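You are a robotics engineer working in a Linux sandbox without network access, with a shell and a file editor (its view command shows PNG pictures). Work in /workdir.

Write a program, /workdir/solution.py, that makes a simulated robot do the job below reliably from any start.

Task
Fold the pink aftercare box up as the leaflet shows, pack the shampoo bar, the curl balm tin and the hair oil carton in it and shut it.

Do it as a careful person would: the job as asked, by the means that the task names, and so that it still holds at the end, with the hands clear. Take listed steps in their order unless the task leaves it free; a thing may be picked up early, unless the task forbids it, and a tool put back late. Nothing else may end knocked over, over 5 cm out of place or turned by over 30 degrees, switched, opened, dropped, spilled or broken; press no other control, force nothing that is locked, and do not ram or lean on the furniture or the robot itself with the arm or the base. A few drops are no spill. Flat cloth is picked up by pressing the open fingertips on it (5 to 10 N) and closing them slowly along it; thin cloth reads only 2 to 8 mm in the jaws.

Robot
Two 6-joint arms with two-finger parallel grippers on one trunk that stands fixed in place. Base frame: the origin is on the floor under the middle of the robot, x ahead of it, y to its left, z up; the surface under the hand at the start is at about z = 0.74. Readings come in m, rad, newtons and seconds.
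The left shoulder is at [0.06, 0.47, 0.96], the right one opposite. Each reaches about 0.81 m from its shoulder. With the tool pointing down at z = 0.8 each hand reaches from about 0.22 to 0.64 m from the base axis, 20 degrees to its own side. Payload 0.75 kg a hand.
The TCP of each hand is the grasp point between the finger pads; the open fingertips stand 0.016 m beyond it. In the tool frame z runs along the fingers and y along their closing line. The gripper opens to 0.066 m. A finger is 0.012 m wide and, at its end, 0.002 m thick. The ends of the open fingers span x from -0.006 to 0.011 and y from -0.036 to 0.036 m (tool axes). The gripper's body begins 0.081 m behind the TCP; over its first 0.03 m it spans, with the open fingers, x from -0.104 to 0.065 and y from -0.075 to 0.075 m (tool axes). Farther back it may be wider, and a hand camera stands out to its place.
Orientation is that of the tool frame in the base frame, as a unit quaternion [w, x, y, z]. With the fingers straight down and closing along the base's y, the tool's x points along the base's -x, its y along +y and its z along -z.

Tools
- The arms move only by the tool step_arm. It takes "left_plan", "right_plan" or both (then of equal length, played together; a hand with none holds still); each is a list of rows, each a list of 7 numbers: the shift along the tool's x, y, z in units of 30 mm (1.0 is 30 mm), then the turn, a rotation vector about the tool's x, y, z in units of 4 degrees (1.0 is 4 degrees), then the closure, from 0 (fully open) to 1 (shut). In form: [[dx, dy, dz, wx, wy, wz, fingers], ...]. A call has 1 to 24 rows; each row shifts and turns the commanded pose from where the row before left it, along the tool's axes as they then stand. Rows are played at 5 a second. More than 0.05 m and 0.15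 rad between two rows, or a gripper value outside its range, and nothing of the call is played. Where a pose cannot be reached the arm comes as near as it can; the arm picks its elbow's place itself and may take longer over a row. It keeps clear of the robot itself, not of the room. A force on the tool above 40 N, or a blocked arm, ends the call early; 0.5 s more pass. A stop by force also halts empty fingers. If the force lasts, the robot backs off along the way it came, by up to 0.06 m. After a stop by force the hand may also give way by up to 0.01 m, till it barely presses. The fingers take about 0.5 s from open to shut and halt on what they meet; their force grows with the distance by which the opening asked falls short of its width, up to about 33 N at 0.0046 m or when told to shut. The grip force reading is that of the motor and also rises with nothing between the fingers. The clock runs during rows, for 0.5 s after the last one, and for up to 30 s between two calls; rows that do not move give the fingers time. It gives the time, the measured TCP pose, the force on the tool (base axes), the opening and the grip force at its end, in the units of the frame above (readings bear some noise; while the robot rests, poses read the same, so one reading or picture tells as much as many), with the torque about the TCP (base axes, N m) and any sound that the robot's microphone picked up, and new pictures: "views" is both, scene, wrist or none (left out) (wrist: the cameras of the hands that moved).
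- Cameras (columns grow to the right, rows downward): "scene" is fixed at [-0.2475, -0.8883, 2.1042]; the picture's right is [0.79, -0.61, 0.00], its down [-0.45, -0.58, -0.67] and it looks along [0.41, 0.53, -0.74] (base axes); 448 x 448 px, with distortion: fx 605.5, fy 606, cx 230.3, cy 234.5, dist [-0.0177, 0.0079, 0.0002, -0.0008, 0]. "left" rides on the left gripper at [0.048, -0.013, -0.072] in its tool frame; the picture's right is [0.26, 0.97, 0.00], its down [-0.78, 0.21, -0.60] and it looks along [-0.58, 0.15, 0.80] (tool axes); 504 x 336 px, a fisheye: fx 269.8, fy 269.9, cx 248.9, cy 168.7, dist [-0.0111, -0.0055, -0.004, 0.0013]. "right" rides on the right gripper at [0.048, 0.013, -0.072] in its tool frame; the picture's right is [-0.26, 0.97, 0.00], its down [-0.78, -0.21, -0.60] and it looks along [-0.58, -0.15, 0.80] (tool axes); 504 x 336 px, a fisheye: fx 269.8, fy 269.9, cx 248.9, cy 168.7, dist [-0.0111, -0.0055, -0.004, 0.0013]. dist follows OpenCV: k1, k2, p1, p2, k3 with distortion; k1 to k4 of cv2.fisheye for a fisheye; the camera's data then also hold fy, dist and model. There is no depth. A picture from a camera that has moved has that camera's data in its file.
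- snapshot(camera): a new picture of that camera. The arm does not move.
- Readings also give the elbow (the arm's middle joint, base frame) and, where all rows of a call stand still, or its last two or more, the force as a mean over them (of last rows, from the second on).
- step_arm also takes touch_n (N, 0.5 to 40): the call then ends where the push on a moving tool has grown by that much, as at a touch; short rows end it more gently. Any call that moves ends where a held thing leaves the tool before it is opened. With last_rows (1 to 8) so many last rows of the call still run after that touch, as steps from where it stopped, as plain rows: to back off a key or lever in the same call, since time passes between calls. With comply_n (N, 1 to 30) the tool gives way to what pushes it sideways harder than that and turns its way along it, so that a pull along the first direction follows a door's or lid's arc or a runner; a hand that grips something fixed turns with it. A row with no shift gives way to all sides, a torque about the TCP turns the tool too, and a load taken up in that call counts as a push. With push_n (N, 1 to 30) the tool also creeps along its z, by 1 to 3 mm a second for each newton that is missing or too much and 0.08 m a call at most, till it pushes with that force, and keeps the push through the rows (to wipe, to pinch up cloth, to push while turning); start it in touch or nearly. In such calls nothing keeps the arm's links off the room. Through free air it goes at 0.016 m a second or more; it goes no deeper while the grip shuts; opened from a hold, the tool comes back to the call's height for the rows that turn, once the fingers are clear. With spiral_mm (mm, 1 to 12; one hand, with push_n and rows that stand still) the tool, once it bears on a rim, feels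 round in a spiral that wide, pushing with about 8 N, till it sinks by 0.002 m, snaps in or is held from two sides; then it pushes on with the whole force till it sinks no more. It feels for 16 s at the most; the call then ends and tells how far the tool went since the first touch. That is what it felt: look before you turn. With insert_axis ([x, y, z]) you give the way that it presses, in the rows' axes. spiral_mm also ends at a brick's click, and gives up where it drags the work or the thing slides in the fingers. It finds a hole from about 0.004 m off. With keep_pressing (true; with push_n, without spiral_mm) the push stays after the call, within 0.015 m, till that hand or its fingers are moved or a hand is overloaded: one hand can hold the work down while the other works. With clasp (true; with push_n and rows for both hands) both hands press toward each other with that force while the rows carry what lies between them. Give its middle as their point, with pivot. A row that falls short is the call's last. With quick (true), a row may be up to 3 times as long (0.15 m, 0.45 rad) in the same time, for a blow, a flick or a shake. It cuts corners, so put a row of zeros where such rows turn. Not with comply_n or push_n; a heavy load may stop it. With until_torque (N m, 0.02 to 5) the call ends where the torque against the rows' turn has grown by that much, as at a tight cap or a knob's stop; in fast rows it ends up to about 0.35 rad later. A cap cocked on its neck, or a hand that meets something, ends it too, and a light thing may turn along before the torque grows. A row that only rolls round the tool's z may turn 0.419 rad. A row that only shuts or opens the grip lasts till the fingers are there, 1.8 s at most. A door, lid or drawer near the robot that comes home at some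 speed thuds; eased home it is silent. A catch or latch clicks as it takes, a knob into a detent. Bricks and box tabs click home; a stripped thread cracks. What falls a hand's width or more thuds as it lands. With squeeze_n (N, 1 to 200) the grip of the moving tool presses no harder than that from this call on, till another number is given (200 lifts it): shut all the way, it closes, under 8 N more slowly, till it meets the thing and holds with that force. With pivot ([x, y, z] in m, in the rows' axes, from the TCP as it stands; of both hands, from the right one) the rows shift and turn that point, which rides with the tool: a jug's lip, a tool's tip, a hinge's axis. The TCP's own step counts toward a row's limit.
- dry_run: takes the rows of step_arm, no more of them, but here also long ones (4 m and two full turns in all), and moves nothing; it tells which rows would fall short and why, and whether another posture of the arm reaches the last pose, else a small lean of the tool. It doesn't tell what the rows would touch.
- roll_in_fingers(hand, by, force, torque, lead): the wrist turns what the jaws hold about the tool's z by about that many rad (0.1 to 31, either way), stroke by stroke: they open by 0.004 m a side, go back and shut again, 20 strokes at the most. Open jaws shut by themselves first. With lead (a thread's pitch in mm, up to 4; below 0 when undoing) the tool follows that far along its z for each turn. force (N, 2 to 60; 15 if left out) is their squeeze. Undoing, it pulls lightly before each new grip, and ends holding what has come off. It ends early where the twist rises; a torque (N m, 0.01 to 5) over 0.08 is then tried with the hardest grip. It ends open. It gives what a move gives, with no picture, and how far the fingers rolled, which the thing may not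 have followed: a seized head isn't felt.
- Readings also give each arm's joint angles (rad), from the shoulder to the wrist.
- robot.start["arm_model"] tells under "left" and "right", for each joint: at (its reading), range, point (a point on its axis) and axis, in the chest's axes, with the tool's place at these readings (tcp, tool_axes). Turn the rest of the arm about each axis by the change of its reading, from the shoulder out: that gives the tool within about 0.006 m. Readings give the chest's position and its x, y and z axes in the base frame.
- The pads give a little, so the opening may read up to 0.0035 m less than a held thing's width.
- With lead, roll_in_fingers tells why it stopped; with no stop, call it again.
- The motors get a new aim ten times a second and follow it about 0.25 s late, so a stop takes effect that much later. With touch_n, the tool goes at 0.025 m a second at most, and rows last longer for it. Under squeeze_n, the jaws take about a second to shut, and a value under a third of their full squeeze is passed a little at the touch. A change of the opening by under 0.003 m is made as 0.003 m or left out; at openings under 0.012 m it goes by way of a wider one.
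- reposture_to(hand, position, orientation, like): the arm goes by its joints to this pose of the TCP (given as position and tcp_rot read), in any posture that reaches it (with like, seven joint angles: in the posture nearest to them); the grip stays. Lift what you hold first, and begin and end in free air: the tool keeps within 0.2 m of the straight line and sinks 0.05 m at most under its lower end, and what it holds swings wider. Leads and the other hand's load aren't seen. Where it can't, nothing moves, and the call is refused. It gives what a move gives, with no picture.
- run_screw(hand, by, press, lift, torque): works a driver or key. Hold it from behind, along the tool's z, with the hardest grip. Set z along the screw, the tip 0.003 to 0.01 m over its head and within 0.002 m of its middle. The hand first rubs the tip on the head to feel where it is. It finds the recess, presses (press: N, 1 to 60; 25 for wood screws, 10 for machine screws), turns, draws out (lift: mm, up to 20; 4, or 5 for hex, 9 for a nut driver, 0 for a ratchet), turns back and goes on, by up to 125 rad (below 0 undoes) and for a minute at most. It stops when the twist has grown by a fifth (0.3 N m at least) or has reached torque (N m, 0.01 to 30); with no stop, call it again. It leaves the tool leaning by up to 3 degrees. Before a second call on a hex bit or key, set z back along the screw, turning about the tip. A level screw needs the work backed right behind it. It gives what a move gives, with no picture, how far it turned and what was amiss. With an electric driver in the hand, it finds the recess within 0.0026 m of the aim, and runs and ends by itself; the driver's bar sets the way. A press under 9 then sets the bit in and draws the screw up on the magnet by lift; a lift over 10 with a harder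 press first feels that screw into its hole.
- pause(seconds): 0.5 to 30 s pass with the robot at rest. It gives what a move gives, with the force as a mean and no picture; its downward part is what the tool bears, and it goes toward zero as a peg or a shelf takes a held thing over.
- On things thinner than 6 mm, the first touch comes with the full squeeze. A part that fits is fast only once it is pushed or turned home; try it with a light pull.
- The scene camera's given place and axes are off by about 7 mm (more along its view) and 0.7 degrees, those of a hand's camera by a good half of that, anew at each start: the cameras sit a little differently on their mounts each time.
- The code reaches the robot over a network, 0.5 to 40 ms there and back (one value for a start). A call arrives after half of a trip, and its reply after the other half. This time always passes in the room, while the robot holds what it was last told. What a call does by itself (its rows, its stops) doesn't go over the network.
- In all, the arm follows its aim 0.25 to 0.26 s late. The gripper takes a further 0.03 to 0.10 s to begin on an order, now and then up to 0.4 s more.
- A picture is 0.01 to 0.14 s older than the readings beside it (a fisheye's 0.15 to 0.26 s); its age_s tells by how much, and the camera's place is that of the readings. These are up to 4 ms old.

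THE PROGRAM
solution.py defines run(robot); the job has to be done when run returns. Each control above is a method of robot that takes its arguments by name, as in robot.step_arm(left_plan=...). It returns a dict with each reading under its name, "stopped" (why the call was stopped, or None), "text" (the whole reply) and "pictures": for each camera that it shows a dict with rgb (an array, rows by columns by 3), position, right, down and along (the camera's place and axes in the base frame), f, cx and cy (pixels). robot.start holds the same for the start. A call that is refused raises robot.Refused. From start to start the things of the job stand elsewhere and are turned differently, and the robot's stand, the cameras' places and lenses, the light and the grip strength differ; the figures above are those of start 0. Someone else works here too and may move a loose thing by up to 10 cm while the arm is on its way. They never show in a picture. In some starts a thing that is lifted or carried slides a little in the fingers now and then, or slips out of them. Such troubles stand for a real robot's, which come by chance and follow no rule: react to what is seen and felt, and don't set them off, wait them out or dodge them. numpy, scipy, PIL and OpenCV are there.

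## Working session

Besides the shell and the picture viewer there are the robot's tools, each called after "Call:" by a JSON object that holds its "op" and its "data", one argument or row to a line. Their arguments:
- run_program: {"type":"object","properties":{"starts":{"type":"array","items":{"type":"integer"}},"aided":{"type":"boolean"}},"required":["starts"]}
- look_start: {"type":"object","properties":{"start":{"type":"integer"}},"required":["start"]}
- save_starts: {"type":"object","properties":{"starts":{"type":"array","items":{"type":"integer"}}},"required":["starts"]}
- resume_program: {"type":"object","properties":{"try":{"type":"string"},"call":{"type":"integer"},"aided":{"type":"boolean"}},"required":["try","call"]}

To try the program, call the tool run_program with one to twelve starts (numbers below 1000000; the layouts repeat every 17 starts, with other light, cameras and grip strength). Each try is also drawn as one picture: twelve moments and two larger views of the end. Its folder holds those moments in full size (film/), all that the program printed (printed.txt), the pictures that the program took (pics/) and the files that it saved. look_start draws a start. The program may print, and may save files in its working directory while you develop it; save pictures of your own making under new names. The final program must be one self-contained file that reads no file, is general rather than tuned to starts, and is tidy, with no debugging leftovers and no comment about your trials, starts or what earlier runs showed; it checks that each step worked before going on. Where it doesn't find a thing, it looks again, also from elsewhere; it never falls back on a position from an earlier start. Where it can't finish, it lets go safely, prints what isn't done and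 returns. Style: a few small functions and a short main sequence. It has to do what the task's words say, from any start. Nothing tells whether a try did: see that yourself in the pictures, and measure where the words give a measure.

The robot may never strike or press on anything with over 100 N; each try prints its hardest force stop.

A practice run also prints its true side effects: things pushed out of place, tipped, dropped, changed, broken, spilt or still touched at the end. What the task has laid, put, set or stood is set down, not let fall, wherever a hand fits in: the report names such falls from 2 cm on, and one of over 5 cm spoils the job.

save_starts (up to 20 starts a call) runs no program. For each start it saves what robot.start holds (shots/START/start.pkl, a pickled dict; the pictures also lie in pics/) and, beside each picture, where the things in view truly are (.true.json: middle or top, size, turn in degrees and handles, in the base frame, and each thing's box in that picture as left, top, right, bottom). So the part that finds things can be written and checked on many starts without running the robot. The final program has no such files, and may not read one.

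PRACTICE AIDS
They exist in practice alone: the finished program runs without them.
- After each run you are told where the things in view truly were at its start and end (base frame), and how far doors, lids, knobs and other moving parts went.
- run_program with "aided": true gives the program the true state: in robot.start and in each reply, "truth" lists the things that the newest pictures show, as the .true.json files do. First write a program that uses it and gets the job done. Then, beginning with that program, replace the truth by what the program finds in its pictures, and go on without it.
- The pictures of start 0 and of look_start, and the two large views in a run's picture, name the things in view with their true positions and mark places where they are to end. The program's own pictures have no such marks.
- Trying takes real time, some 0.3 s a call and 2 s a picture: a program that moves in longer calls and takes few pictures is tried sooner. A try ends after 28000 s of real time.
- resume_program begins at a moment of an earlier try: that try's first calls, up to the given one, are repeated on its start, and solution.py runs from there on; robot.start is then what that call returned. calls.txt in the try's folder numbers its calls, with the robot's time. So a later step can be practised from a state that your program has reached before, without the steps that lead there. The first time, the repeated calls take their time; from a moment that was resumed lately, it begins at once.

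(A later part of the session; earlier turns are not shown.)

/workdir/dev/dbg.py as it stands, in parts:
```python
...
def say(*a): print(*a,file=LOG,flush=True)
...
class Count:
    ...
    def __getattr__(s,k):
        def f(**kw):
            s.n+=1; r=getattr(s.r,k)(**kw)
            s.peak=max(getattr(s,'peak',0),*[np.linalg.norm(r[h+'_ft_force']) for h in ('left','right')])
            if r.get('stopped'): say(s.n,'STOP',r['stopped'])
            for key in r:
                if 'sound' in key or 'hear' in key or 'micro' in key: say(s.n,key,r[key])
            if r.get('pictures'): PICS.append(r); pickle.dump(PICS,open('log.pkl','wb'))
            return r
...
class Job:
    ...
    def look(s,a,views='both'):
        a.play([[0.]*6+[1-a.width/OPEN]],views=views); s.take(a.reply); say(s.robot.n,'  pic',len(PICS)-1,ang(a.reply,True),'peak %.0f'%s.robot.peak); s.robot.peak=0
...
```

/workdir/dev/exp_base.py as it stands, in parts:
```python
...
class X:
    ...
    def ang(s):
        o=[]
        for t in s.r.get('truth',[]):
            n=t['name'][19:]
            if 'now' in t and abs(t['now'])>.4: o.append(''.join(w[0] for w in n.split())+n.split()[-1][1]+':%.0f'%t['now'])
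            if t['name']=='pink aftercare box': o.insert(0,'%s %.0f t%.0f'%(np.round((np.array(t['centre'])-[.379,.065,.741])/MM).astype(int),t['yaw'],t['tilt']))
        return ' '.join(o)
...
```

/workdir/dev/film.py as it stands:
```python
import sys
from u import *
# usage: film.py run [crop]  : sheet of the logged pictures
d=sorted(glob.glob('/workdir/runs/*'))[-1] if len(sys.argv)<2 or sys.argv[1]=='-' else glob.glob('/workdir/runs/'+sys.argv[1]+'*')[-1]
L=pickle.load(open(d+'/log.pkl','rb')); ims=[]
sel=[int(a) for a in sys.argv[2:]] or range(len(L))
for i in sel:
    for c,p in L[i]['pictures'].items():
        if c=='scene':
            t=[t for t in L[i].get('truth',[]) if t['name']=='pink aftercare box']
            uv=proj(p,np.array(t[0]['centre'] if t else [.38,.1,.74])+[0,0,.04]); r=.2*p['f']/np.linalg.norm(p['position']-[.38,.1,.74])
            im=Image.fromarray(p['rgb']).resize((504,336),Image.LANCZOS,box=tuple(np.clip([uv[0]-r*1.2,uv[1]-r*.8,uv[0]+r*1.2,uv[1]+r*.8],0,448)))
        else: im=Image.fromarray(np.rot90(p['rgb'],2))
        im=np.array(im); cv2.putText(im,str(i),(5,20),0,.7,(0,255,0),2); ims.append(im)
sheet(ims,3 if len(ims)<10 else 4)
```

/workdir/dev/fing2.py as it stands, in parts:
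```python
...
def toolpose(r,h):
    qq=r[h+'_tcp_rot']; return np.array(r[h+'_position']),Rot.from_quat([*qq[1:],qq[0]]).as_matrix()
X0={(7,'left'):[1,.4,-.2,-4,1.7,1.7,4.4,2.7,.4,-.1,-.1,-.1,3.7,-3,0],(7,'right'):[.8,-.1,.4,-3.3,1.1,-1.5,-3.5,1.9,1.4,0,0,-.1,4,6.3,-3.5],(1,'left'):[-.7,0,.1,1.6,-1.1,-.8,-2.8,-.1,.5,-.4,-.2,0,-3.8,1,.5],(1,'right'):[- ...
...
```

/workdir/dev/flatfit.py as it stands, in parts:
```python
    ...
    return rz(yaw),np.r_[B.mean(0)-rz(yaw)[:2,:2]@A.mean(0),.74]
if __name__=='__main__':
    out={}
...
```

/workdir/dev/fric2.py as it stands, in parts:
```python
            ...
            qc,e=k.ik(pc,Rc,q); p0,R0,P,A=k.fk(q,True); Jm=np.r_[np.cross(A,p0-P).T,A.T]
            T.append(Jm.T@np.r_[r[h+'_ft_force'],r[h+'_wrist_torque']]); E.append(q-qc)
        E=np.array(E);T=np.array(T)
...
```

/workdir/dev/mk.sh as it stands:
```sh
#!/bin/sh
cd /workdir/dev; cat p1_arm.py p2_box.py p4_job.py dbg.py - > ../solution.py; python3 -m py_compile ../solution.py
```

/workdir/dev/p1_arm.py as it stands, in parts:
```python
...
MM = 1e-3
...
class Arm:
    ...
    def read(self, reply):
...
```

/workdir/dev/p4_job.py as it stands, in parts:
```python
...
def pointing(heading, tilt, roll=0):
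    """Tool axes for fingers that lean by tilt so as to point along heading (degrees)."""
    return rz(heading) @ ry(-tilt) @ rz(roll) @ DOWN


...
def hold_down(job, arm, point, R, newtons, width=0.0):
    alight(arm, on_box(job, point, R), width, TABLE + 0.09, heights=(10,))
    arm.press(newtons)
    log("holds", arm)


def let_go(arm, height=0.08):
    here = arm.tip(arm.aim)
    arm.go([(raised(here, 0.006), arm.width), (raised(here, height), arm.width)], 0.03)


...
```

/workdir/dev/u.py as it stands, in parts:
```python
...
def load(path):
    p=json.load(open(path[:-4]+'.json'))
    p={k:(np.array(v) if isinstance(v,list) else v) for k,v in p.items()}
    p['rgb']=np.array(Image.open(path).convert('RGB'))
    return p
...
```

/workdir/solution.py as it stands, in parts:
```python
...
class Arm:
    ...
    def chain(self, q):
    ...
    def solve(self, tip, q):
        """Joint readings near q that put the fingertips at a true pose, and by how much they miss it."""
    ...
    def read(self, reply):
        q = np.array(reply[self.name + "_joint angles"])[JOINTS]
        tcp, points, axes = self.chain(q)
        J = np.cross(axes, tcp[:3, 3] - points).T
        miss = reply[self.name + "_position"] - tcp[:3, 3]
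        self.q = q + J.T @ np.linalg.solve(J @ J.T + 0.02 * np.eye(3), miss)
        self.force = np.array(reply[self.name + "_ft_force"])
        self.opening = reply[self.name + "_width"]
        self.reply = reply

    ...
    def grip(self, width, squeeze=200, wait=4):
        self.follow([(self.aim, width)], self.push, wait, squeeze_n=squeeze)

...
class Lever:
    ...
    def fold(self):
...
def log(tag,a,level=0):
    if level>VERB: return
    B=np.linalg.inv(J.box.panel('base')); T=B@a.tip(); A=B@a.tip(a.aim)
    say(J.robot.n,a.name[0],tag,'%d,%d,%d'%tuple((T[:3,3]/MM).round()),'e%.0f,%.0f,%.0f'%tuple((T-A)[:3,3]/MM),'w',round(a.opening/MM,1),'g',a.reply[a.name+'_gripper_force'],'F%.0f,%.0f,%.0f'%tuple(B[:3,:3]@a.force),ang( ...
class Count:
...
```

```bash
cd /workdir/dev; cat > fake.py <<'E'
# kinematic stand-in for the robot: checks that a program runs and stays in reach.  usage: fake.py [start] [json of folds/pose]
import sys,pickle,os,json,numpy as np,runpy,glob,copy
from scipy.spatial.transform import Rotation
os.makedirs('/tmp/fake',exist_ok=True); os.chdir('/tmp/fake')
G=runpy.run_path('/workdir/solution.py')
class Robot:
    class Refused(Exception): pass
    def __init__(s,seed,box=None,fold={}):
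        s.start=pickle.load(open(f'/workdir/shots/{seed}/start.pkl','rb'))
        s.arms={h:G['Arm'](s,h) for h in('left','right')}; s.w={h:.066 for h in s.arms}; s.t=0; s.n=0
        s.cmd={h:a.chain(a.q)[0] for h,a in s.arms.items()}; s.q={h:a.q.copy() for h,a in s.arms.items()}
        T=json.load(open(glob.glob(f'/workdir/shots/{seed}/pics/*scene.true.json')[0])); T=T['things'] if isinstance(T,dict) and 'things' in T else T
        s.truth=[t for t in T if isinstance(t,dict)]
        if box:
            for t in s.truth:
                if t['name']=='pink aftercare box': t['centre'][:2]=box[:2]; t['yaw']=box[2]
        s.truth=[t for t in s.truth if t['name'][19:] not in fold]+[dict(name='pink aftercare box '+k,now=v) for k,v in fold.items()]
        s.start['truth']=s.truth
    def ik(s,h,T,q):
        a=s.arms[h]; q,m=a.solve(G['frame'](T[:3,:3],G['apply'](T,G['TIP'])),q)
        if m>.006: print('call',s.n,h,'falls short by',round(m,3))
        return q
    def reply(s,views=None,cams=()):
        s.n+=1; r=dict(stopped=None,text='',time_s=s.t,truth=s.truth,pictures={})
        for h,a in s.arms.items():
            T=a.chain(s.q[h])[0]; x,y,z,w=Rotation.from_matrix(T[:3,:3]).as_quat()
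            r.update({h+'_position':T[:3,3].tolist(),h+'_tcp_rot':[w,x,y,z],h+'_ft_force':[0,0,0],h+'_mean force':[0,0,0],h+'_wrist_torque':[0,0,0],h+'_width':s.w[h],h+'_gripper_force':0,h+'_joint angles':np.insert(s.q[h],2,0).tolist()})
        return r
    def step_arm(s,left_plan=None,right_plan=None,views=None,**o):
        bad=set(o)-{'touch_n','last_rows','comply_n','push_n','keep_pressing','squeeze_n','quick','pivot'}; assert not bad,bad
        if left_plan and right_plan: assert len(left_plan)==len(right_plan)
        for h,plan in(('left',left_plan),('right',right_plan)):
            if plan is None: continue
            assert 1<=len(plan)<=24,len(plan); json.dumps(plan)
            for row in plan:
                assert np.linalg.norm(row[:3])*.03<=.05 and np.radians(np.linalg.norm(row[3:6])*4)<=.15 and 0<=row[6]<=1,row
                s.cmd[h]=s.cmd[h]@G['frame'](G['rotv'](np.radians(np.array(row[3:6])*4)),np.array(row[:3])*.03)
                s.q[h]=s.ik(h,s.cmd[h],s.q[h]); s.w[h]=(1-row[6])*.066
        s.t+=.5+.2*len(left_plan or right_plan)
        return s.reply()
    def reposture_to(s,hand,position,orientation,like):
        w,x,y,z=orientation; s.cmd[hand]=G['frame'](Rotation.from_quat([x,y,z,w]).as_matrix(),position)
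        s.q[hand]=s.ik(hand,s.cmd[hand],np.delete(like,2)); s.t+=3; return s.reply()
    def snapshot(s,camera): return s.reply()
    def pause(s,seconds): s.t+=seconds; return s.reply()
if __name__=='__main__':
    r=Robot(int(sys.argv[1]) if len(sys.argv)>1 else 7,*(eval(sys.argv[2]) if len(sys.argv)>2 else ()))
    G['run'](r); print('ok',r.n,'calls',round(r.t),'s')
E
head -c 400 ../shots/7/pics/*scene.true.json; echo
sed -n '/^N0=/,$p' ../solution.py > /tmp/run.txt; cat flap.txt /tmp/run.txt | ./mk.sh; python3 fake.py 7 '((.385,.19,0),{"right side":77,"left side":77})'; tail -30 /tmp/fake/log.txt
```

```text
{"time_s": 0.0, "things": [{"name": "pink aftercare box", "centre": [0.379, 0.065, 0.741], "size": [0.163, 0.153, 0.003], "yaw": 5.0, "tilt": 0, "foot_top_z": [0.74, 0.743], "box": [212, 236, 312, 284]}, {"name": "shampoo bar", "centre": [0.49, -0.268, 0.754], "size": [0.062, 0.048, 0.02], "yaw": 107.0, "tilt": 0, "foot_top_z": [0.744, 0.764], "box": [349, 342, 404, 388]}, {"name": "pink aftercare
ok 96 calls 157 s
24 l slid -9,27,-10 e-9,7,-13 w 50.0 g 0 F0,0,0 (385 190 0 y0 t0)
25 l slid -1,21,-11 e-10,8,-14 w 50.0 g 0 F0,0,0 (385 190 0 y0 t0)
28   pic -1 (385 190 0 y0 t0) rsi:77 lsi:77 peak 0
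SIDES DONE 28
36 l slid -9,28,-10 e-9,8,-13 w 50.0 g 0 F0,0,0 (385 190 0 y0 t0)
37 l slid -1,21,-11 e-10,8,-14 w 50.0 g 0 F0,0,0 (385 190 0 y0 t0)
40   pic -1 (385 190 0 y0 t0) rsi:77 lsi:77 peak 0
47 r holds -72,-185,-24 e-10,-17,-27 w 0.0 g 0 F0,0,0 (385 190 0 y0 t0)
flip -1 [[0.36, 0.56, 1.7, 0.09, 0.88, -1.23], [0.53, 0.63, 1.58, 0.09, 0.93, 1.76]] [1]
52 l pinched 83,117,33 e0,-0,1 w 0.0 g 0 F0,0,0 (385 190 0 y0 t0)
54 l turned 72,28,37 e3,-3,4 w 0.0 g 0 F0,0,0 (385 190 0 y0 t0)
56 l left 47,70,95 e6,-3,12 w 30.0 g 0 F0,0,0 (385 190 0 y0 t0)
57   pic -1 (385 190 0 y0 t0) rsi:77 lsi:77 peak 0
flip -1 [[0.74, 0.96, 0.92, 0.1, 1.25, 2.3], [0.64, 0.74, 1.36, 0.09, 1.04, -0.63]] [1]
62 l pinched 83,-118,34 e0,-1,1 w 0.0 g 0 F0,0,0 (385 190 0 y0 t0)
64 l turned 73,-32,36 e4,-1,3 w 0.0 g 0 F0,0,0 (385 190 0 y0 t0)
66 l left 46,-77,100 e6,-4,17 w 30.0 g 0 F0,0,0 (385 190 0 y0 t0)
67   pic -1 (385 190 0 y0 t0) rsi:77 lsi:77 peak 0
75 r holds 45,-185,-32 e-17,-17,-35 w 0.0 g 0 F0,0,0 (385 190 0 y0 t0)
flip 1 [[1.03, 0.61, 1.62, 0.03, 0.87, -0.53], [0.87, 0.44, 1.93, 0.03, 0.71, 2.15]] [-1]
80 l pinched -82,-118,33 e0,-0,1 w 0.0 g 0 F0,0,0 (385 190 0 y0 t0)
82 l turned -67,-34,41 e2,-3,8 w 0.0 g 0 F0,0,0 (385 190 0 y0 t0)
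84 l left -37,-79,97 e4,-6,14 w 30.0 g 0 F0,0,0 (385 190 0 y0 t0)
85   pic -1 (385 190 0 y0 t0) rsi:77 lsi:77 peak 0
flip 1 [[0.57, 0.2, 2.38, 0.03, 0.5, 2.17], [0.77, 0.35, 2.11, 0.03, 0.63, -0.46]] [-1]
90 l pinched -82,117,33 e0,0,0 w 0.0 g 0 F0,0,0 (385 190 0 y0 t0)
92 l turned -67,28,40 e2,-4,7 w 0.0 g 0 F0,0,0 (385 190 0 y0 t0)
94 l left -36,68,93 e5,-5,10 w 30.0 g 0 F0,0,0 (385 190 0 y0 t0)
95   pic -1 (385 190 0 y0 t0) rsi:77 lsi:77 peak 0
EARS DONE 96
```

Call:
{"op": "run_program", "data": {
  "starts": [7],
  "aided": true
}}

```text
start 7: the program crashed; ended at 321 s after 204 calls; force stops 1, the hardest at 76 N; side effects: none; picture: runs/025_start7/film.png
truly, at the start (base frame, m): pink aftercare box middle [0.379, 0.065, 0.741], turned 5.0 degrees; shampoo bar middle [0.49, -0.268, 0.754], turned 107.0 degrees; pink aftercare box inside top [0.379, 0.067, 0.743], turned 5.0 degrees; curl balm tin middle [0.414, -0.286, 0.754], turned 95.0 degrees; hair oil carton middle [0.343, -0.302, 0.754], turned 100.0 degrees; pink aftercare box left side middle [0.273, 0.056, 0.741], turned to -0.0 degrees (shut 90.0, open 0.0); pink aftercare box back wall middle [0.37, 0.166, 0.741], turned to -0.0 degrees (shut 90.0, open 0.0); pink aftercare box left back ear middle [0.265, 0.156, 0.741], turned to 0.0 degrees (shut 90.0, open 0.0); pink aftercare box front wall middle [0.388, -0.036, 0.741], turned to -0.0 degrees (shut 90.0, open 0.0); pink aftercare box right side middle [0.485, 0.075, 0.741], turned to -0.0 degrees (shut 90.0, open 0.0); pink aftercare box left front ear middle [0.283, -0.046, 0.741], turned to -0.0 degrees (shut 90.0, open 0.0); pink aftercare box wall top middle [0.391, -0.064, 0.741], turned to -0.0 degrees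 (shut 90.0, open 0.0); pink aftercare box right back ear middle [0.476, 0.175, 0.741], turned to 0.0 degrees (shut 90.0, open 0.0); goods tray middle [0.417, -0.285, 0.745], turned 103.0 degrees; pink aftercare box inner wall middle [0.393, -0.091, 0.741], turned to 0.0 degrees (shut 90.0, open 0.0); pink aftercare box right front ear middle [0.494, -0.028, 0.741], turned to -0.0 degrees (shut 90.0, open 0.0)
truly, at the end (base frame, m): pink aftercare box middle [0.386, 0.188, 0.742], turned 0.0 degrees; shampoo bar middle [0.49, -0.268, 0.754], turned 107.0 degrees; pink aftercare box inside top [0.386, 0.19, 0.743], turned 0.0 degrees; curl balm tin middle [0.414, -0.286, 0.754], turned 95.0 degrees; hair oil carton middle [0.343, -0.302, 0.754], turned 100.0 degrees; pink aftercare box inner wall middle [0.387, 0.032, 0.741], turned to 0.3 degrees (shut 90.0, open 0.0); pink aftercare box right front ear middle [0.446, 0.112, 0.773], turned to 83.2 degrees (shut 90.0, open 0.0); pink aftercare box wall top middle [0.387, 0.059, 0.742], turned to -0.0 degrees (shut 90.0, open 0.0); pink aftercare box front wall middle [0.387, 0.087, 0.742], turned to -0.4 degrees (shut 90.0, open 0.0); pink aftercare box right side middle [0.474, 0.189, 0.766], turned to 76.2 degrees (shut 90.0, open 0.0); pink aftercare box left front ear middle [0.299, 0.085, 0.765], turned to -1.2 degrees (shut 90.0, open 0.0); pink aftercare box right back ear middle [0.447, 0.265, 0.772], turned to 83.0 degrees (shut 90.0, open 0.0); pink aftercare box left side middle [0.299, 0.188, 0.766], turned to 76.3 degrees (shut 90.0, open 0.0); pink aftercare box back wall middle [0.386, 0.29, 0.741], turned to 0.1 degrees (shut 90.0, open 0.0); pink aftercare box left back ear middle [0.298, 0.289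, 0.765], turned to -1.3 degrees (shut 90.0, open 0.0); box leaflet middle [0.681, 0.088, 0.873], turned -79.0 degrees
truly, parts that move: pink aftercare box left side turns from 90 (shut) to 0 (open) degrees: -0 at the start, -0 to 141 on the way, 76.3 at the end; pink aftercare box back wall turns from 90 (shut) to 0 (open) degrees: -0 at the start, -1 to 0.1 on the way, 0.1 at the end; pink aftercare box left back ear turns from 90 (shut) to 0 (open) degrees: 0 at the start, -12.6 to 0.1 on the way, -1.3 at the end; pink aftercare box front wall turns from 90 (shut) to 0 (open) degrees: -0 at the start, -1.4 to 0.3 on the way, -0.4 at the end; pink aftercare box right side turns from 90 (shut) to 0 (open) degrees: -0 at the start, -0 to 139.4 on the way, 76.2 at the end; pink aftercare box left front ear turns from 90 (shut) to 0 (open) degrees: -0 at the start, -12.6 to -0 on the way, -1.2 at the end; pink aftercare box wall top turns from 90 (shut) to 0 (open) degrees: -0 at the start, -0 to 0.4 on the way, -0 at the end; pink aftercare box right back ear turns from 90 (shut) to 0 (open) degrees: 0 at the start, -6.1 to 157.1 on the way, 83 at the end
Traceback (most recent call last):
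  File "solution.py", line 519, in run
    hold_down(job,b,(x,-168,3),pointing(65,38),8)
    ~~~~~~~~~^^^^^^^^^^^^^^^^^^^^^^^^^^^^^^^^^^^^
  File "solution.py", line 424, in hold_down
    arm.press(newtons)
    ~~~~~~~~~^^^^^^^^^
  File "solution.py", line 194, in press
    self.follow([(self.aim, self.width)], push, wait=3)
    ~~~~~~~~~~~^^^^^^^^^^^^^^^^^^^^^^^^^^^^^^^^^^^^^^^^
  File "solution.py", line 178, in follow
    self.play(rows + [[0.0] * 6 + rows[-1][6:]] * wait, **options)
    ~~~~~~~~~^^^^^^^^^^^^^^^^^^^^^^^^^^^^^^^^^^^^^^^^^^^^^^^^^^^^^
  File "solution.py", line 156, in play
    raise Mishap(self.reply["stopped"])
<run_path>.Mishap: stopped in row 3 (right hand): the force on the tool passed its limit at 76 N (the readings are from after the stop); the commanded pose is now the measured one
```

```bash
cd /workdir/dev; ./lg; python3 film.py
```

```text
11 l slid 21,132,3 e-2,-12,-0 w 50.0 g 0.0 F2,-6,7 (390 157 0 y2 t0)
12 l slid 24,145,3 e-2,-10,-0 w 50.1 g 0.3 F2,-7,7 (391 168 1 y2 t0)
15   pic 0 (391 170 1 y2 t0) peak 19
55 l off 104,1,61 e-0,1,-3 w 65.9 g 0.0 F-0,-0,-3 (382 172 1 y2 t0) rsi:40
56   pic 1 (382 172 1 y2 t0) rsi:40 peak 29
72 l off 95,3,63 e0,3,-2 w 65.9 g 0.0 F1,-0,-3 (367 176 1 y0 t0) rsi:70 rfe:-1 rbe:-1
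73   pic 2 (367 176 1 y0 t0) rsi:70 rfe:-1 rbe:-1 peak 25
88 l off 86,1,63 e4,1,-1 w 65.9 g 0.1 F-0,-1,-3 (364 177 1 y0 t0) rsi:76
89   pic 3 (364 177 1 y0 t0) rsi:76 rfe:-1 peak 24
97 l slid 13,27,3 e-8,-6,-0 w 50.5 g 1.4 F-6,0,10 (376 183 0 y0 t0)
98 l slid 21,33,3 e-8,-7,-0 w 50.4 g 1.4 F-6,-0,7 (383 188 0 y0 t0)
101   pic 4 (383 189 1 y1 t0) rsi:76 rfe:-1 peak 18
139 l off -107,1,63 e-2,1,-1 w 65.9 g 0.1 F-0,-1,-4 (387 187 1 y0 t0) lsi:66
140   pic 5 (387 187 1 y0 t0) rsi:75 lsi:66 peak 38
157 l off -81,-3,63 e0,-3,-1 w 65.1 g 0.0 F0,0,-4 (396 183 1 y0 t0) lsi:76 lfe:-1 lbe:-1
158   pic 6 (396 183 1 y0 t0) rsi:75 lsi:76 lfe:-1 lbe:-1 peak 29
SIDES DONE 158
166 l slid -5,24,3 e6,-3,0 w 49.6 g 0.1 F8,-3,8 (393 184 0 y0 t0)
167 l slid -10,27,3 e7,-3,0 w 49.6 g 0.1 F6,-4,8 (389 186 0 y0 t0)
170   pic 7 (387 188 1 y0 t0) rsi:75 lsi:76 lfe:-1 lbe:-1 peak 15
176 r holds -60,-166,8 e2,2,5 w 0.0 g 25.7 F-1,-4,10 (388 190 1 y0 t0)
flip -1 [[0.36, 0.57, 1.69, 0.09, 0.88, -1.23], [0.53, 0.63, 1.57, 0.09, 0.94, 1.76]] [1]
182 l pinched 81,119,27 e-1,2,-5 w 2.1 g 17.8 F2,0,1 (387 191 1 y0 t0) rsi:88
184 l turned 70,36,30 e1,4,-3 w 2.8 g 17.0 F-4,5,2 (390 190 2 y-1 t1) rsi:86 rbe:157 bw:-1
186 l left 41,73,80 e0,0,-3 w 30.0 g 0.1 F-1,-0,-3 (387 191 1 y0 t0) rsi:76 rbe:83
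187   pic 8 (387 191 1 y0 t0) rsi:76 lsi:76 rbe:83 lfe:-1 lbe:-1 peak 19
flip -1 [[0.74, 0.97, 0.91, 0.1, 1.25, 2.29], [0.64, 0.74, 1.36, 0.09, 1.04, -0.64]] [1]
192 l pinched 82,-117,27 e-0,1,-6 w 2.1 g 17.5 F2,-2,0 (386 191 1 y1 t0) rsi:88 rfe:1 bw:0
194 l turned 67,-32,32 e-2,-0,-1 w 2.5 g 17.0 F-5,2,0 (389 190 3 y0 t1) rsi:86 rfe:157 fw:-1 iw:1
196 l left 40,-72,80 e-0,1,-3 w 29.5 g 0.1 F2,-2,-4 (387 191 1 y0 t0) rsi:76 rfe:83
197   pic 9 (387 191 1 y0 t0) rsi:76 lsi:76 rfe:83 rbe:83 lfe:-1 lbe:-1 peak 11
204 STOP stopped in row 3 (right hand): the force on the tool passed its limit at 76 N (the readings are from after the stop); the commanded pose is now the measured one
```

View /workdir/runs/025_start7/film.png

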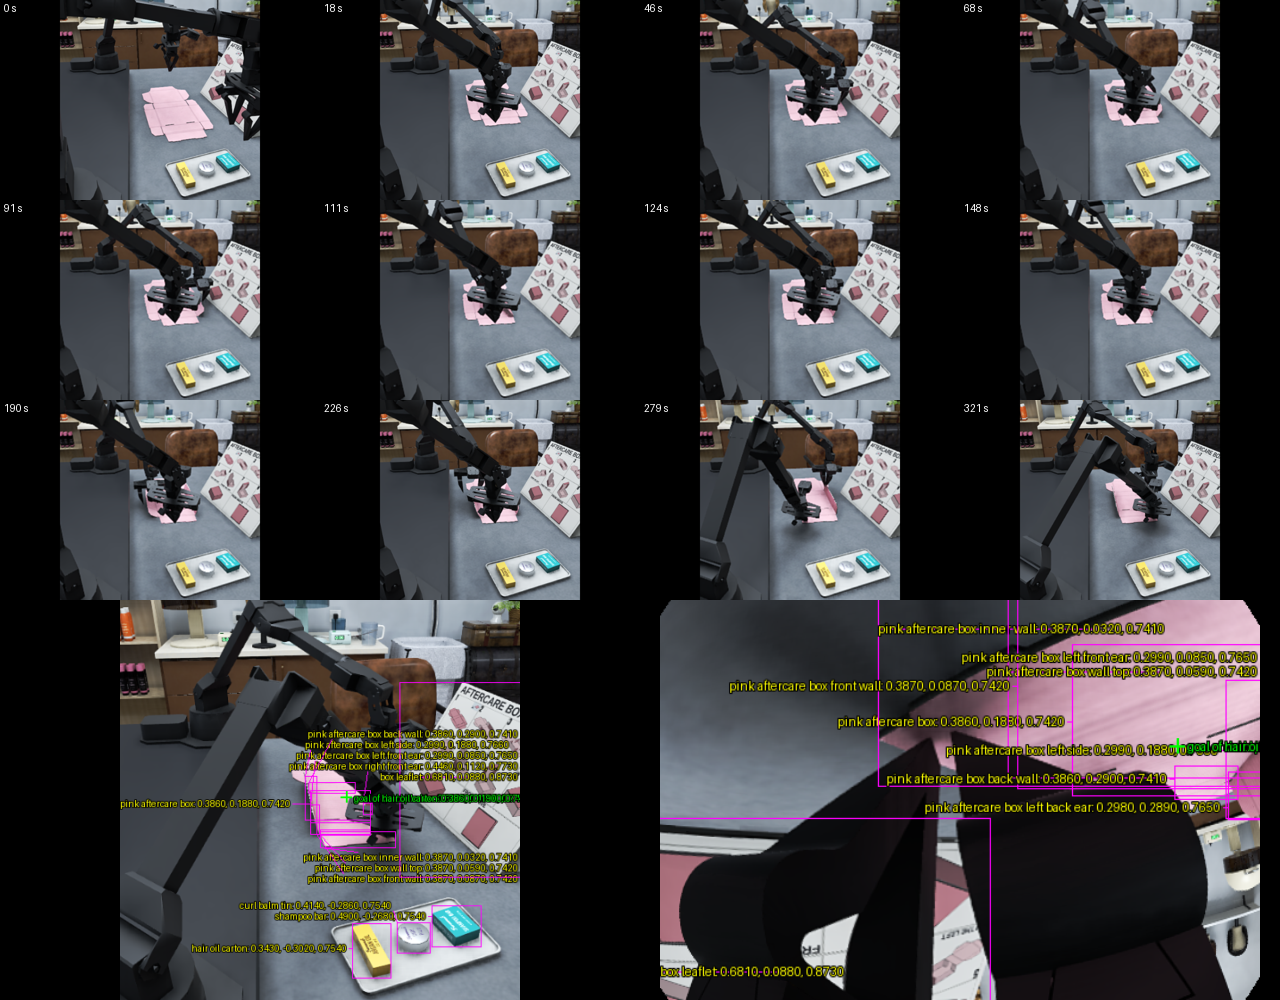

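```bash
cd /workdir/runs/025_start7; tail -14 calls.txt | cut -c1-600; sed -n '172,178p' calls.txt | cut -c1-400; ls film | tail -5
```

```text
191 297.1 s step_arm
192 301.0 s step_arm
193 306.4 s step_arm
194 308.0 s step_arm
195 310.9 s step_arm
196 312.6 s step_arm
197 313.2 s step_arm
198 314.8 s step_arm
199 315.5 s step_arm
200 316.6 s reposture_to
201 317.3 s step_arm
202 318.7 s step_arm
203 319.8 s step_arm
204 320.9 s step_arm
172 264.0 s step_arm
173 265.3 s step_arm
174 266.4 s step_arm
175 267.7 s step_arm
176 269.0 s step_arm
177 269.8 s step_arm
178 270.8 s reposture_to
07_148s.png
08_190s.png
09_226s.png
10_279s.png
11_321s.png
```

View /tmp/a.png

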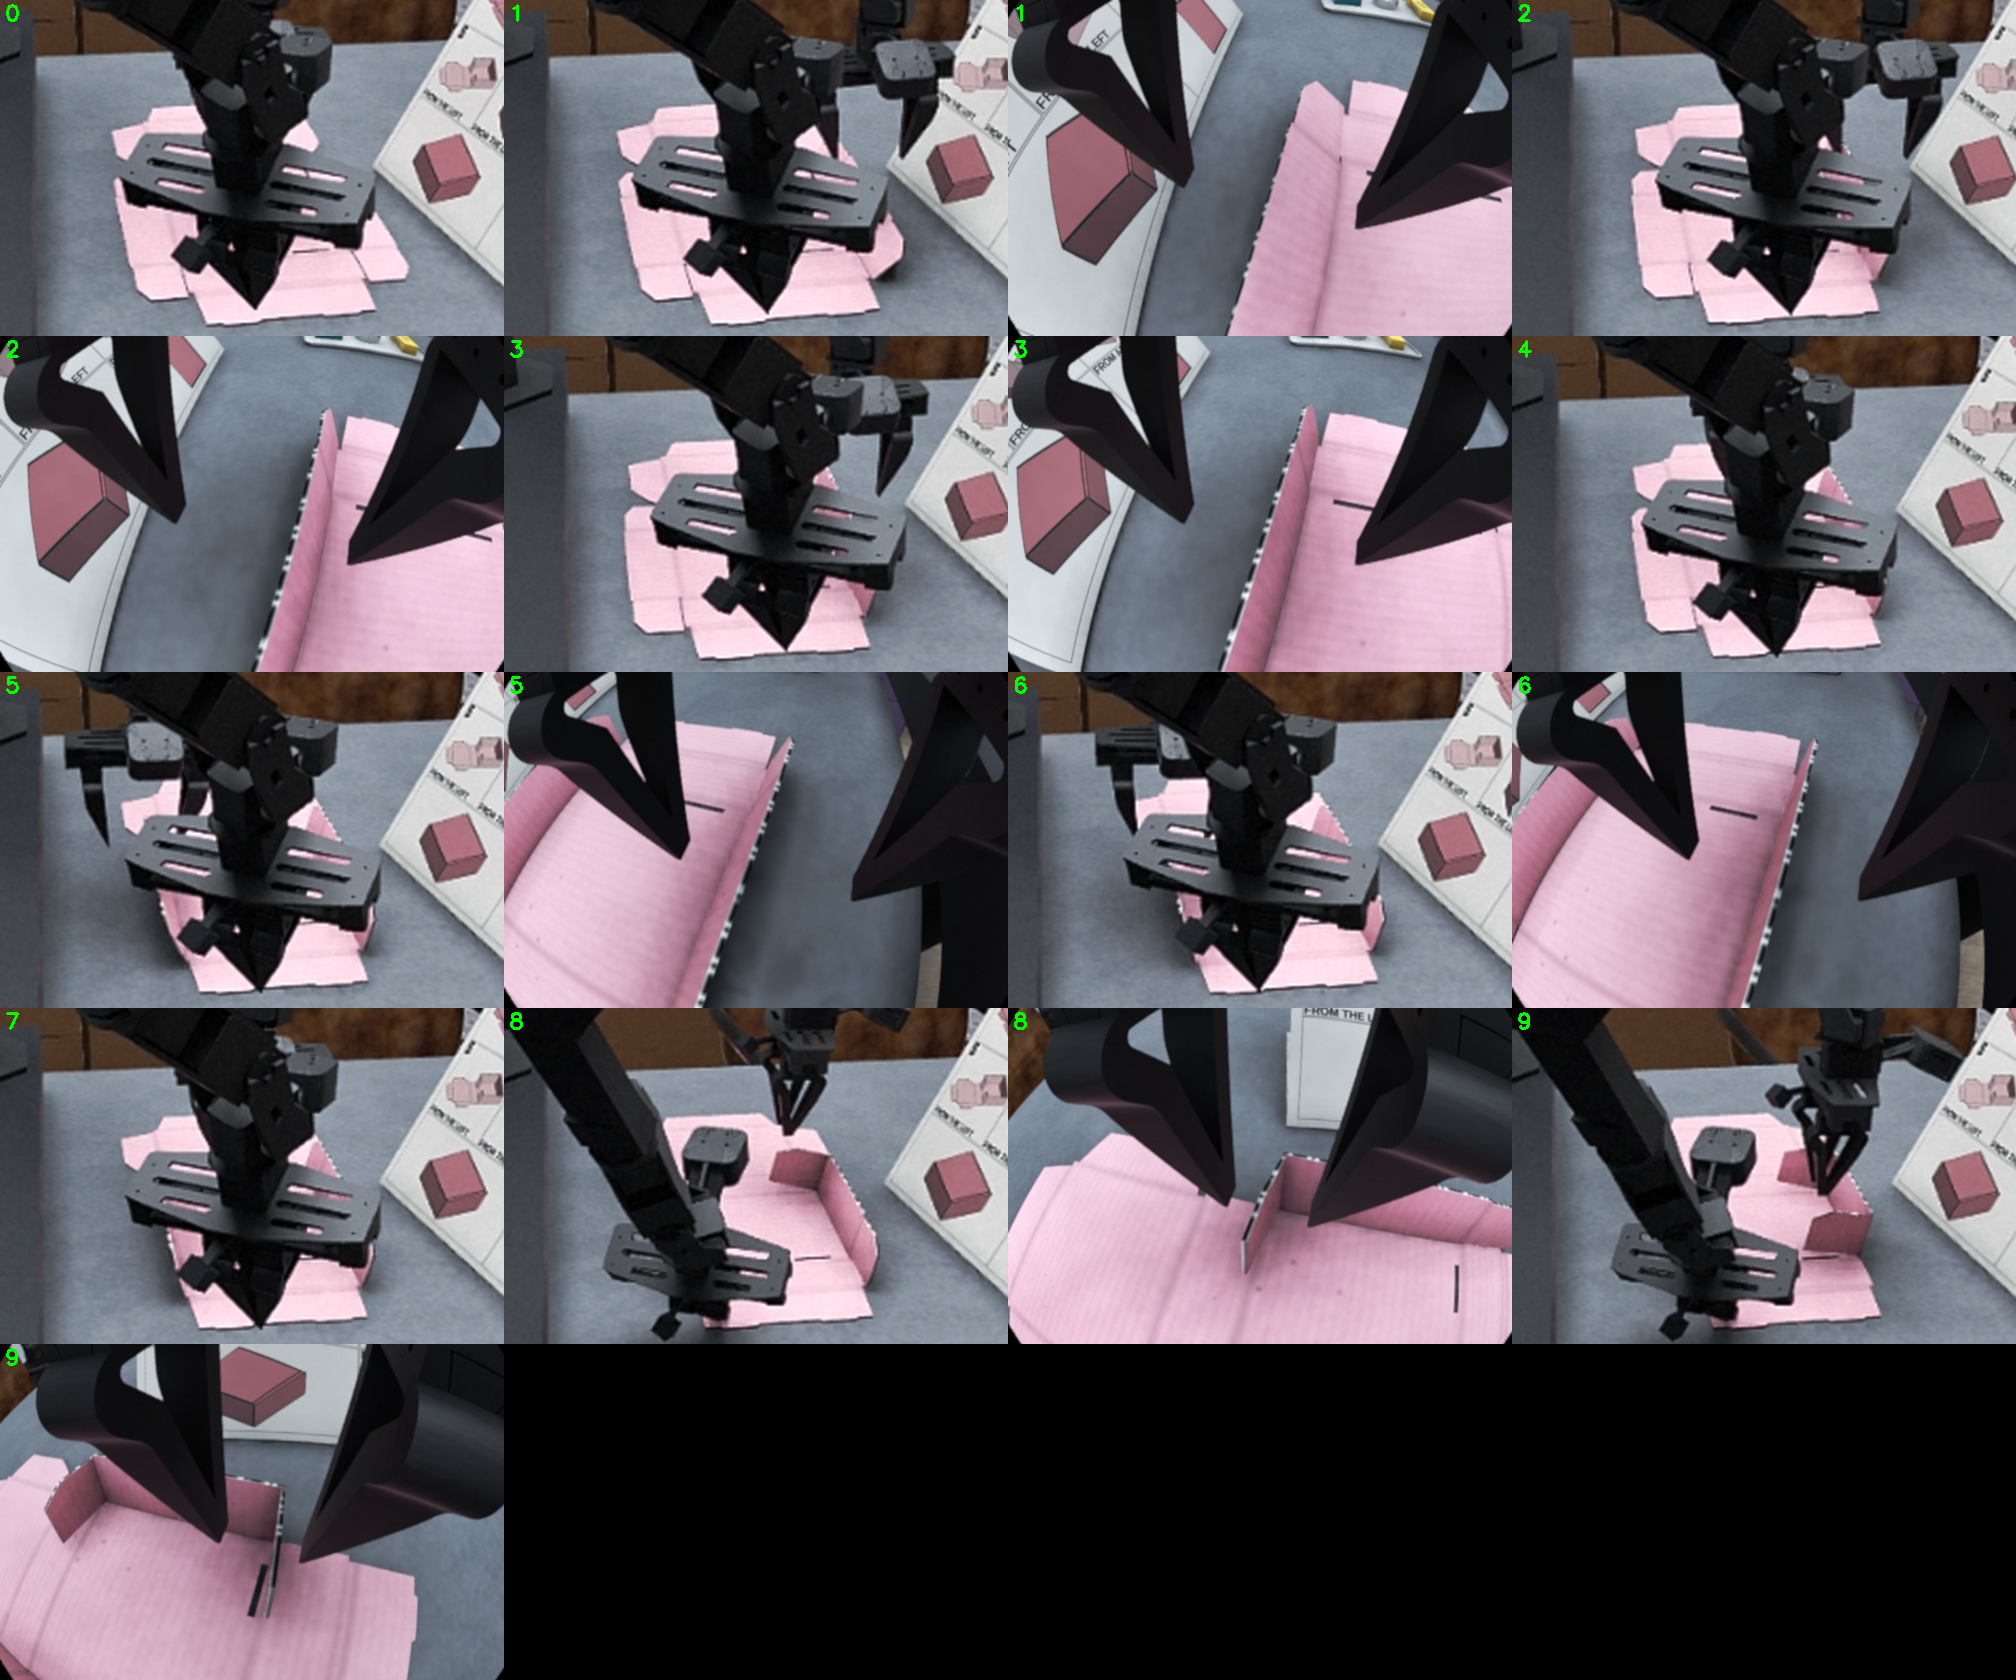

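```bash
cd /workdir/dev
python3 - <<'E'
s=open('dbg.py').read()
s=s.replace("            if r.get('stopped')","            if VERB>1: say(s.n,k,*[(h[0],np.round(np.array(r[h+'_position'])/MM).astype(int).tolist(),r[h+'_ft_force']) for h in('left','right')],[l for l in r['text'].split('\\n') if not any(l.startswith(x) for x in('left','right','time','chest','stops'))])\n            if r.get('stopped')")
open('dbg.py','w').write(s)
E
(cat flap.txt; cat <<'E'
N0=197
VERB=2
def run(robot):
    job=Job(robot); a=job.left; b=job.right
    let_go(b)
    try: hold_down(job,b,(62,-168,3),pointing(65,38),8)
    except Mishap as e: pass
    job.look(b)
E
) | ./mk.sh
```

```text
(no output)
```

Call:
{"op": "resume_program", "data": {
  "try": "runs/025_start7",
  "call": 197,
  "aided": true
}}

```text
start 7: the program ran to its end; ended at 326 s after 11 calls; force stops 0; side effects: care inner is still touched; picture: runs/026_start7/film.png
truly, at the start (base frame, m): pink aftercare box middle [0.379, 0.065, 0.741], turned 5.0 degrees; shampoo bar middle [0.49, -0.268, 0.754], turned 107.0 degrees; pink aftercare box inside top [0.379, 0.067, 0.743], turned 5.0 degrees; curl balm tin middle [0.414, -0.286, 0.754], turned 95.0 degrees; hair oil carton middle [0.343, -0.302, 0.754], turned 100.0 degrees; pink aftercare box left side middle [0.273, 0.056, 0.741], turned to -0.0 degrees (shut 90.0, open 0.0); pink aftercare box back wall middle [0.37, 0.166, 0.741], turned to -0.0 degrees (shut 90.0, open 0.0); pink aftercare box left back ear middle [0.265, 0.156, 0.741], turned to 0.0 degrees (shut 90.0, open 0.0); pink aftercare box front wall middle [0.388, -0.036, 0.741], turned to -0.0 degrees (shut 90.0, open 0.0); pink aftercare box right side middle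 [0.485, 0.075, 0.741], turned to -0.0 degrees (shut 90.0, open 0.0); pink aftercare box left front ear middle [0.283, -0.046, 0.741], turned to -0.0 degrees (shut 90.0, open 0.0); pink aftercare box wall top middle [0.391, -0.064, 0.741], turned to -0.0 degrees (shut 90.0, open 0.0); pink aftercare box right back ear middle [0.476, 0.175, 0.741], turned to 0.0 degrees (shut 90.0, open 0.0); goods tray middle [0.417, -0.285, 0.745], turned 103.0 degrees; pink aftercare box inner wall middle [0.393, -0.091, 0.741], turned to 0.0 degrees (shut 90.0, open 0.0); pink aftercare box right front ear middle [0.494, -0.028, 0.741], turned to -0.0 degrees (shut 90.0, open 0.0)
truly, at the end (base frame, m): pink aftercare box middle [0.387, 0.191, 0.742], turned 0.0 degrees; shampoo bar middle [0.49, -0.268, 0.754], turned 107.0 degrees; pink aftercare box inside top [0.387, 0.193, 0.743], turned 0.0 degrees; curl balm tin middle [0.414, -0.286, 0.754], turned 95.0 degrees; hair oil carton middle [0.343, -0.302, 0.754], turned 100.0 degrees; pink aftercare box right front ear middle [0.447, 0.115, 0.773], turned to 83.3 degrees (shut 90.0, open 0.0); pink aftercare box inner wall middle [0.389, 0.034, 0.741], turned to 0.5 degrees (shut 90.0, open 0.0); pink aftercare box wall top middle [0.388, 0.062, 0.742], turned to 0.2 degrees (shut 90.0, open 0.0); pink aftercare box front wall middle [0.388, 0.09, 0.742], turned to -0.9 degrees (shut 90.0, open 0.0); pink aftercare box right side middle [0.475, 0.192, 0.766], turned to 76.3 degrees (shut 90.0, open 0.0); pink aftercare box left front ear middle [0.3, 0.088, 0.766], turned to -1.2 degrees (shut 90.0, open 0.0); pink aftercare box right back ear middle [0.447, 0.268, 0.772], turned to 83.1 degrees (shut 90.0, open 0.0); pink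 aftercare box left side middle [0.3, 0.19, 0.766], turned to 76.3 degrees (shut 90.0, open 0.0); pink aftercare box back wall middle [0.386, 0.292, 0.742], turned to 0.1 degrees (shut 90.0, open 0.0); pink aftercare box left back ear middle [0.299, 0.291, 0.765], turned to -1.3 degrees (shut 90.0, open 0.0); box leaflet middle [0.681, 0.088, 0.873], turned -79.0 degrees
truly, parts that move: pink aftercare box left side turns from 90 (shut) to 0 (open) degrees: -0 at the start, -0 to 141 on the way, 76.3 at the end; pink aftercare box back wall turns from 90 (shut) to 0 (open) degrees: -0 at the start, -1 to 0.1 on the way, 0.1 at the end; pink aftercare box left back ear turns from 90 (shut) to 0 (open) degrees: 0 at the start, -12.6 to 0.1 on the way, -1.3 at the end; pink aftercare box front wall turns from 90 (shut) to 0 (open) degrees: -0 at the start, -1.4 to 0.3 on the way, -0.9 at the end; pink aftercare box right side turns from 90 (shut) to 0 (open) degrees: -0 at the start, -0 to 139.4 on the way, 76.3 at the end; pink aftercare box left front ear turns from 90 (shut) to 0 (open) degrees: -0 at the start, -12.6 to -0 on the way, -1.2 at the end; pink aftercare box wall top turns from 90 (shut) to 0 (open) degrees: -0 at the start, -0 to 0.4 on the way, 0.2 at the end; pink aftercare box right back ear turns from 90 (shut) to 0 (open) degrees: 0 at the start, -6.1 to 157.1 on the way, 83.1 at the end
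```

```bash
cd /workdir/dev; ./lg | cut -c1-420
```

```text
198 reposture_to ('l', [429, 115, 839], [3.4, -3.2, 0.5]) ('r', [332, 9, 767], [0.6, -0.1, 8.9]) []
199 reposture_to ('l', [429, 115, 839], [3.5, -3.3, 0.2]) ('r', [332, 9, 767], [-0.4, -0.5, 2.5]) []
200 step_arm ('l', [429, 115, 839], [2.7, -3.1, 0.1]) ('r', [330, 11, 847], [-0.3, -0.1, -3.6]) []
201 reposture_to ('l', [429, 115, 839], [3.0, -2.3, -0.8]) ('r', [454, 10, 853], [-4.7, -5.2, 1.3]) []
202 step_arm ('l', [429, 115, 839], [3.6, -2.0, 0.2]) ('r', [455, 11, 825], [0.4, 0.4, 2.0]) []
203 step_arm ('l', [429, 119, 835], [0.2, 0.8, -10.6]) ('r', [460, 18, 796], [-3.3, -3.3, 13.3]) []
204 step_arm ('l', [428, 118, 832], [-1.1, 0.0, -3.3]) ('r', [454, 12, 767], [-2.6, -0.4, 10.4]) []
205 step_arm ('l', [428, 118, 833], [-0.6, -0.2, -2.7]) ('r', [454, 13, 767], [-0.5, 0.7, 15.6]) []
206 step_arm ('l', [428, 118, 833], [0.1, -0.1, -1.8]) ('r', [454, 13, 767], [-3.3, -1.6, 11.4]) []
207 step_arm ('l', [429, 118, 833], [0.2, -0.3, -1.9]) ('r', [455, 13, 767], [0.1, -0.7, 13.3]) []
207 r holds 63,-166,6 e1,2,3 w 0.0 g 25.5 F0,-1,13 (387 191 1 y0 t0) rsi:76 lsi:76 rfe:83 rbe:83 lfe:-1 lbe:-1
208 step_arm ('l', [429, 118, 833], [0.5, -0.1, -2.1]) ('r', [455, 13, 767], [-0.6, -0.4, 12.1]) []
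208   pic 0 (387 191 1 y0 t0) rsi:76 lsi:76 rfe:83 rbe:83 lfe:-1 lbe:-1 peak 16
```

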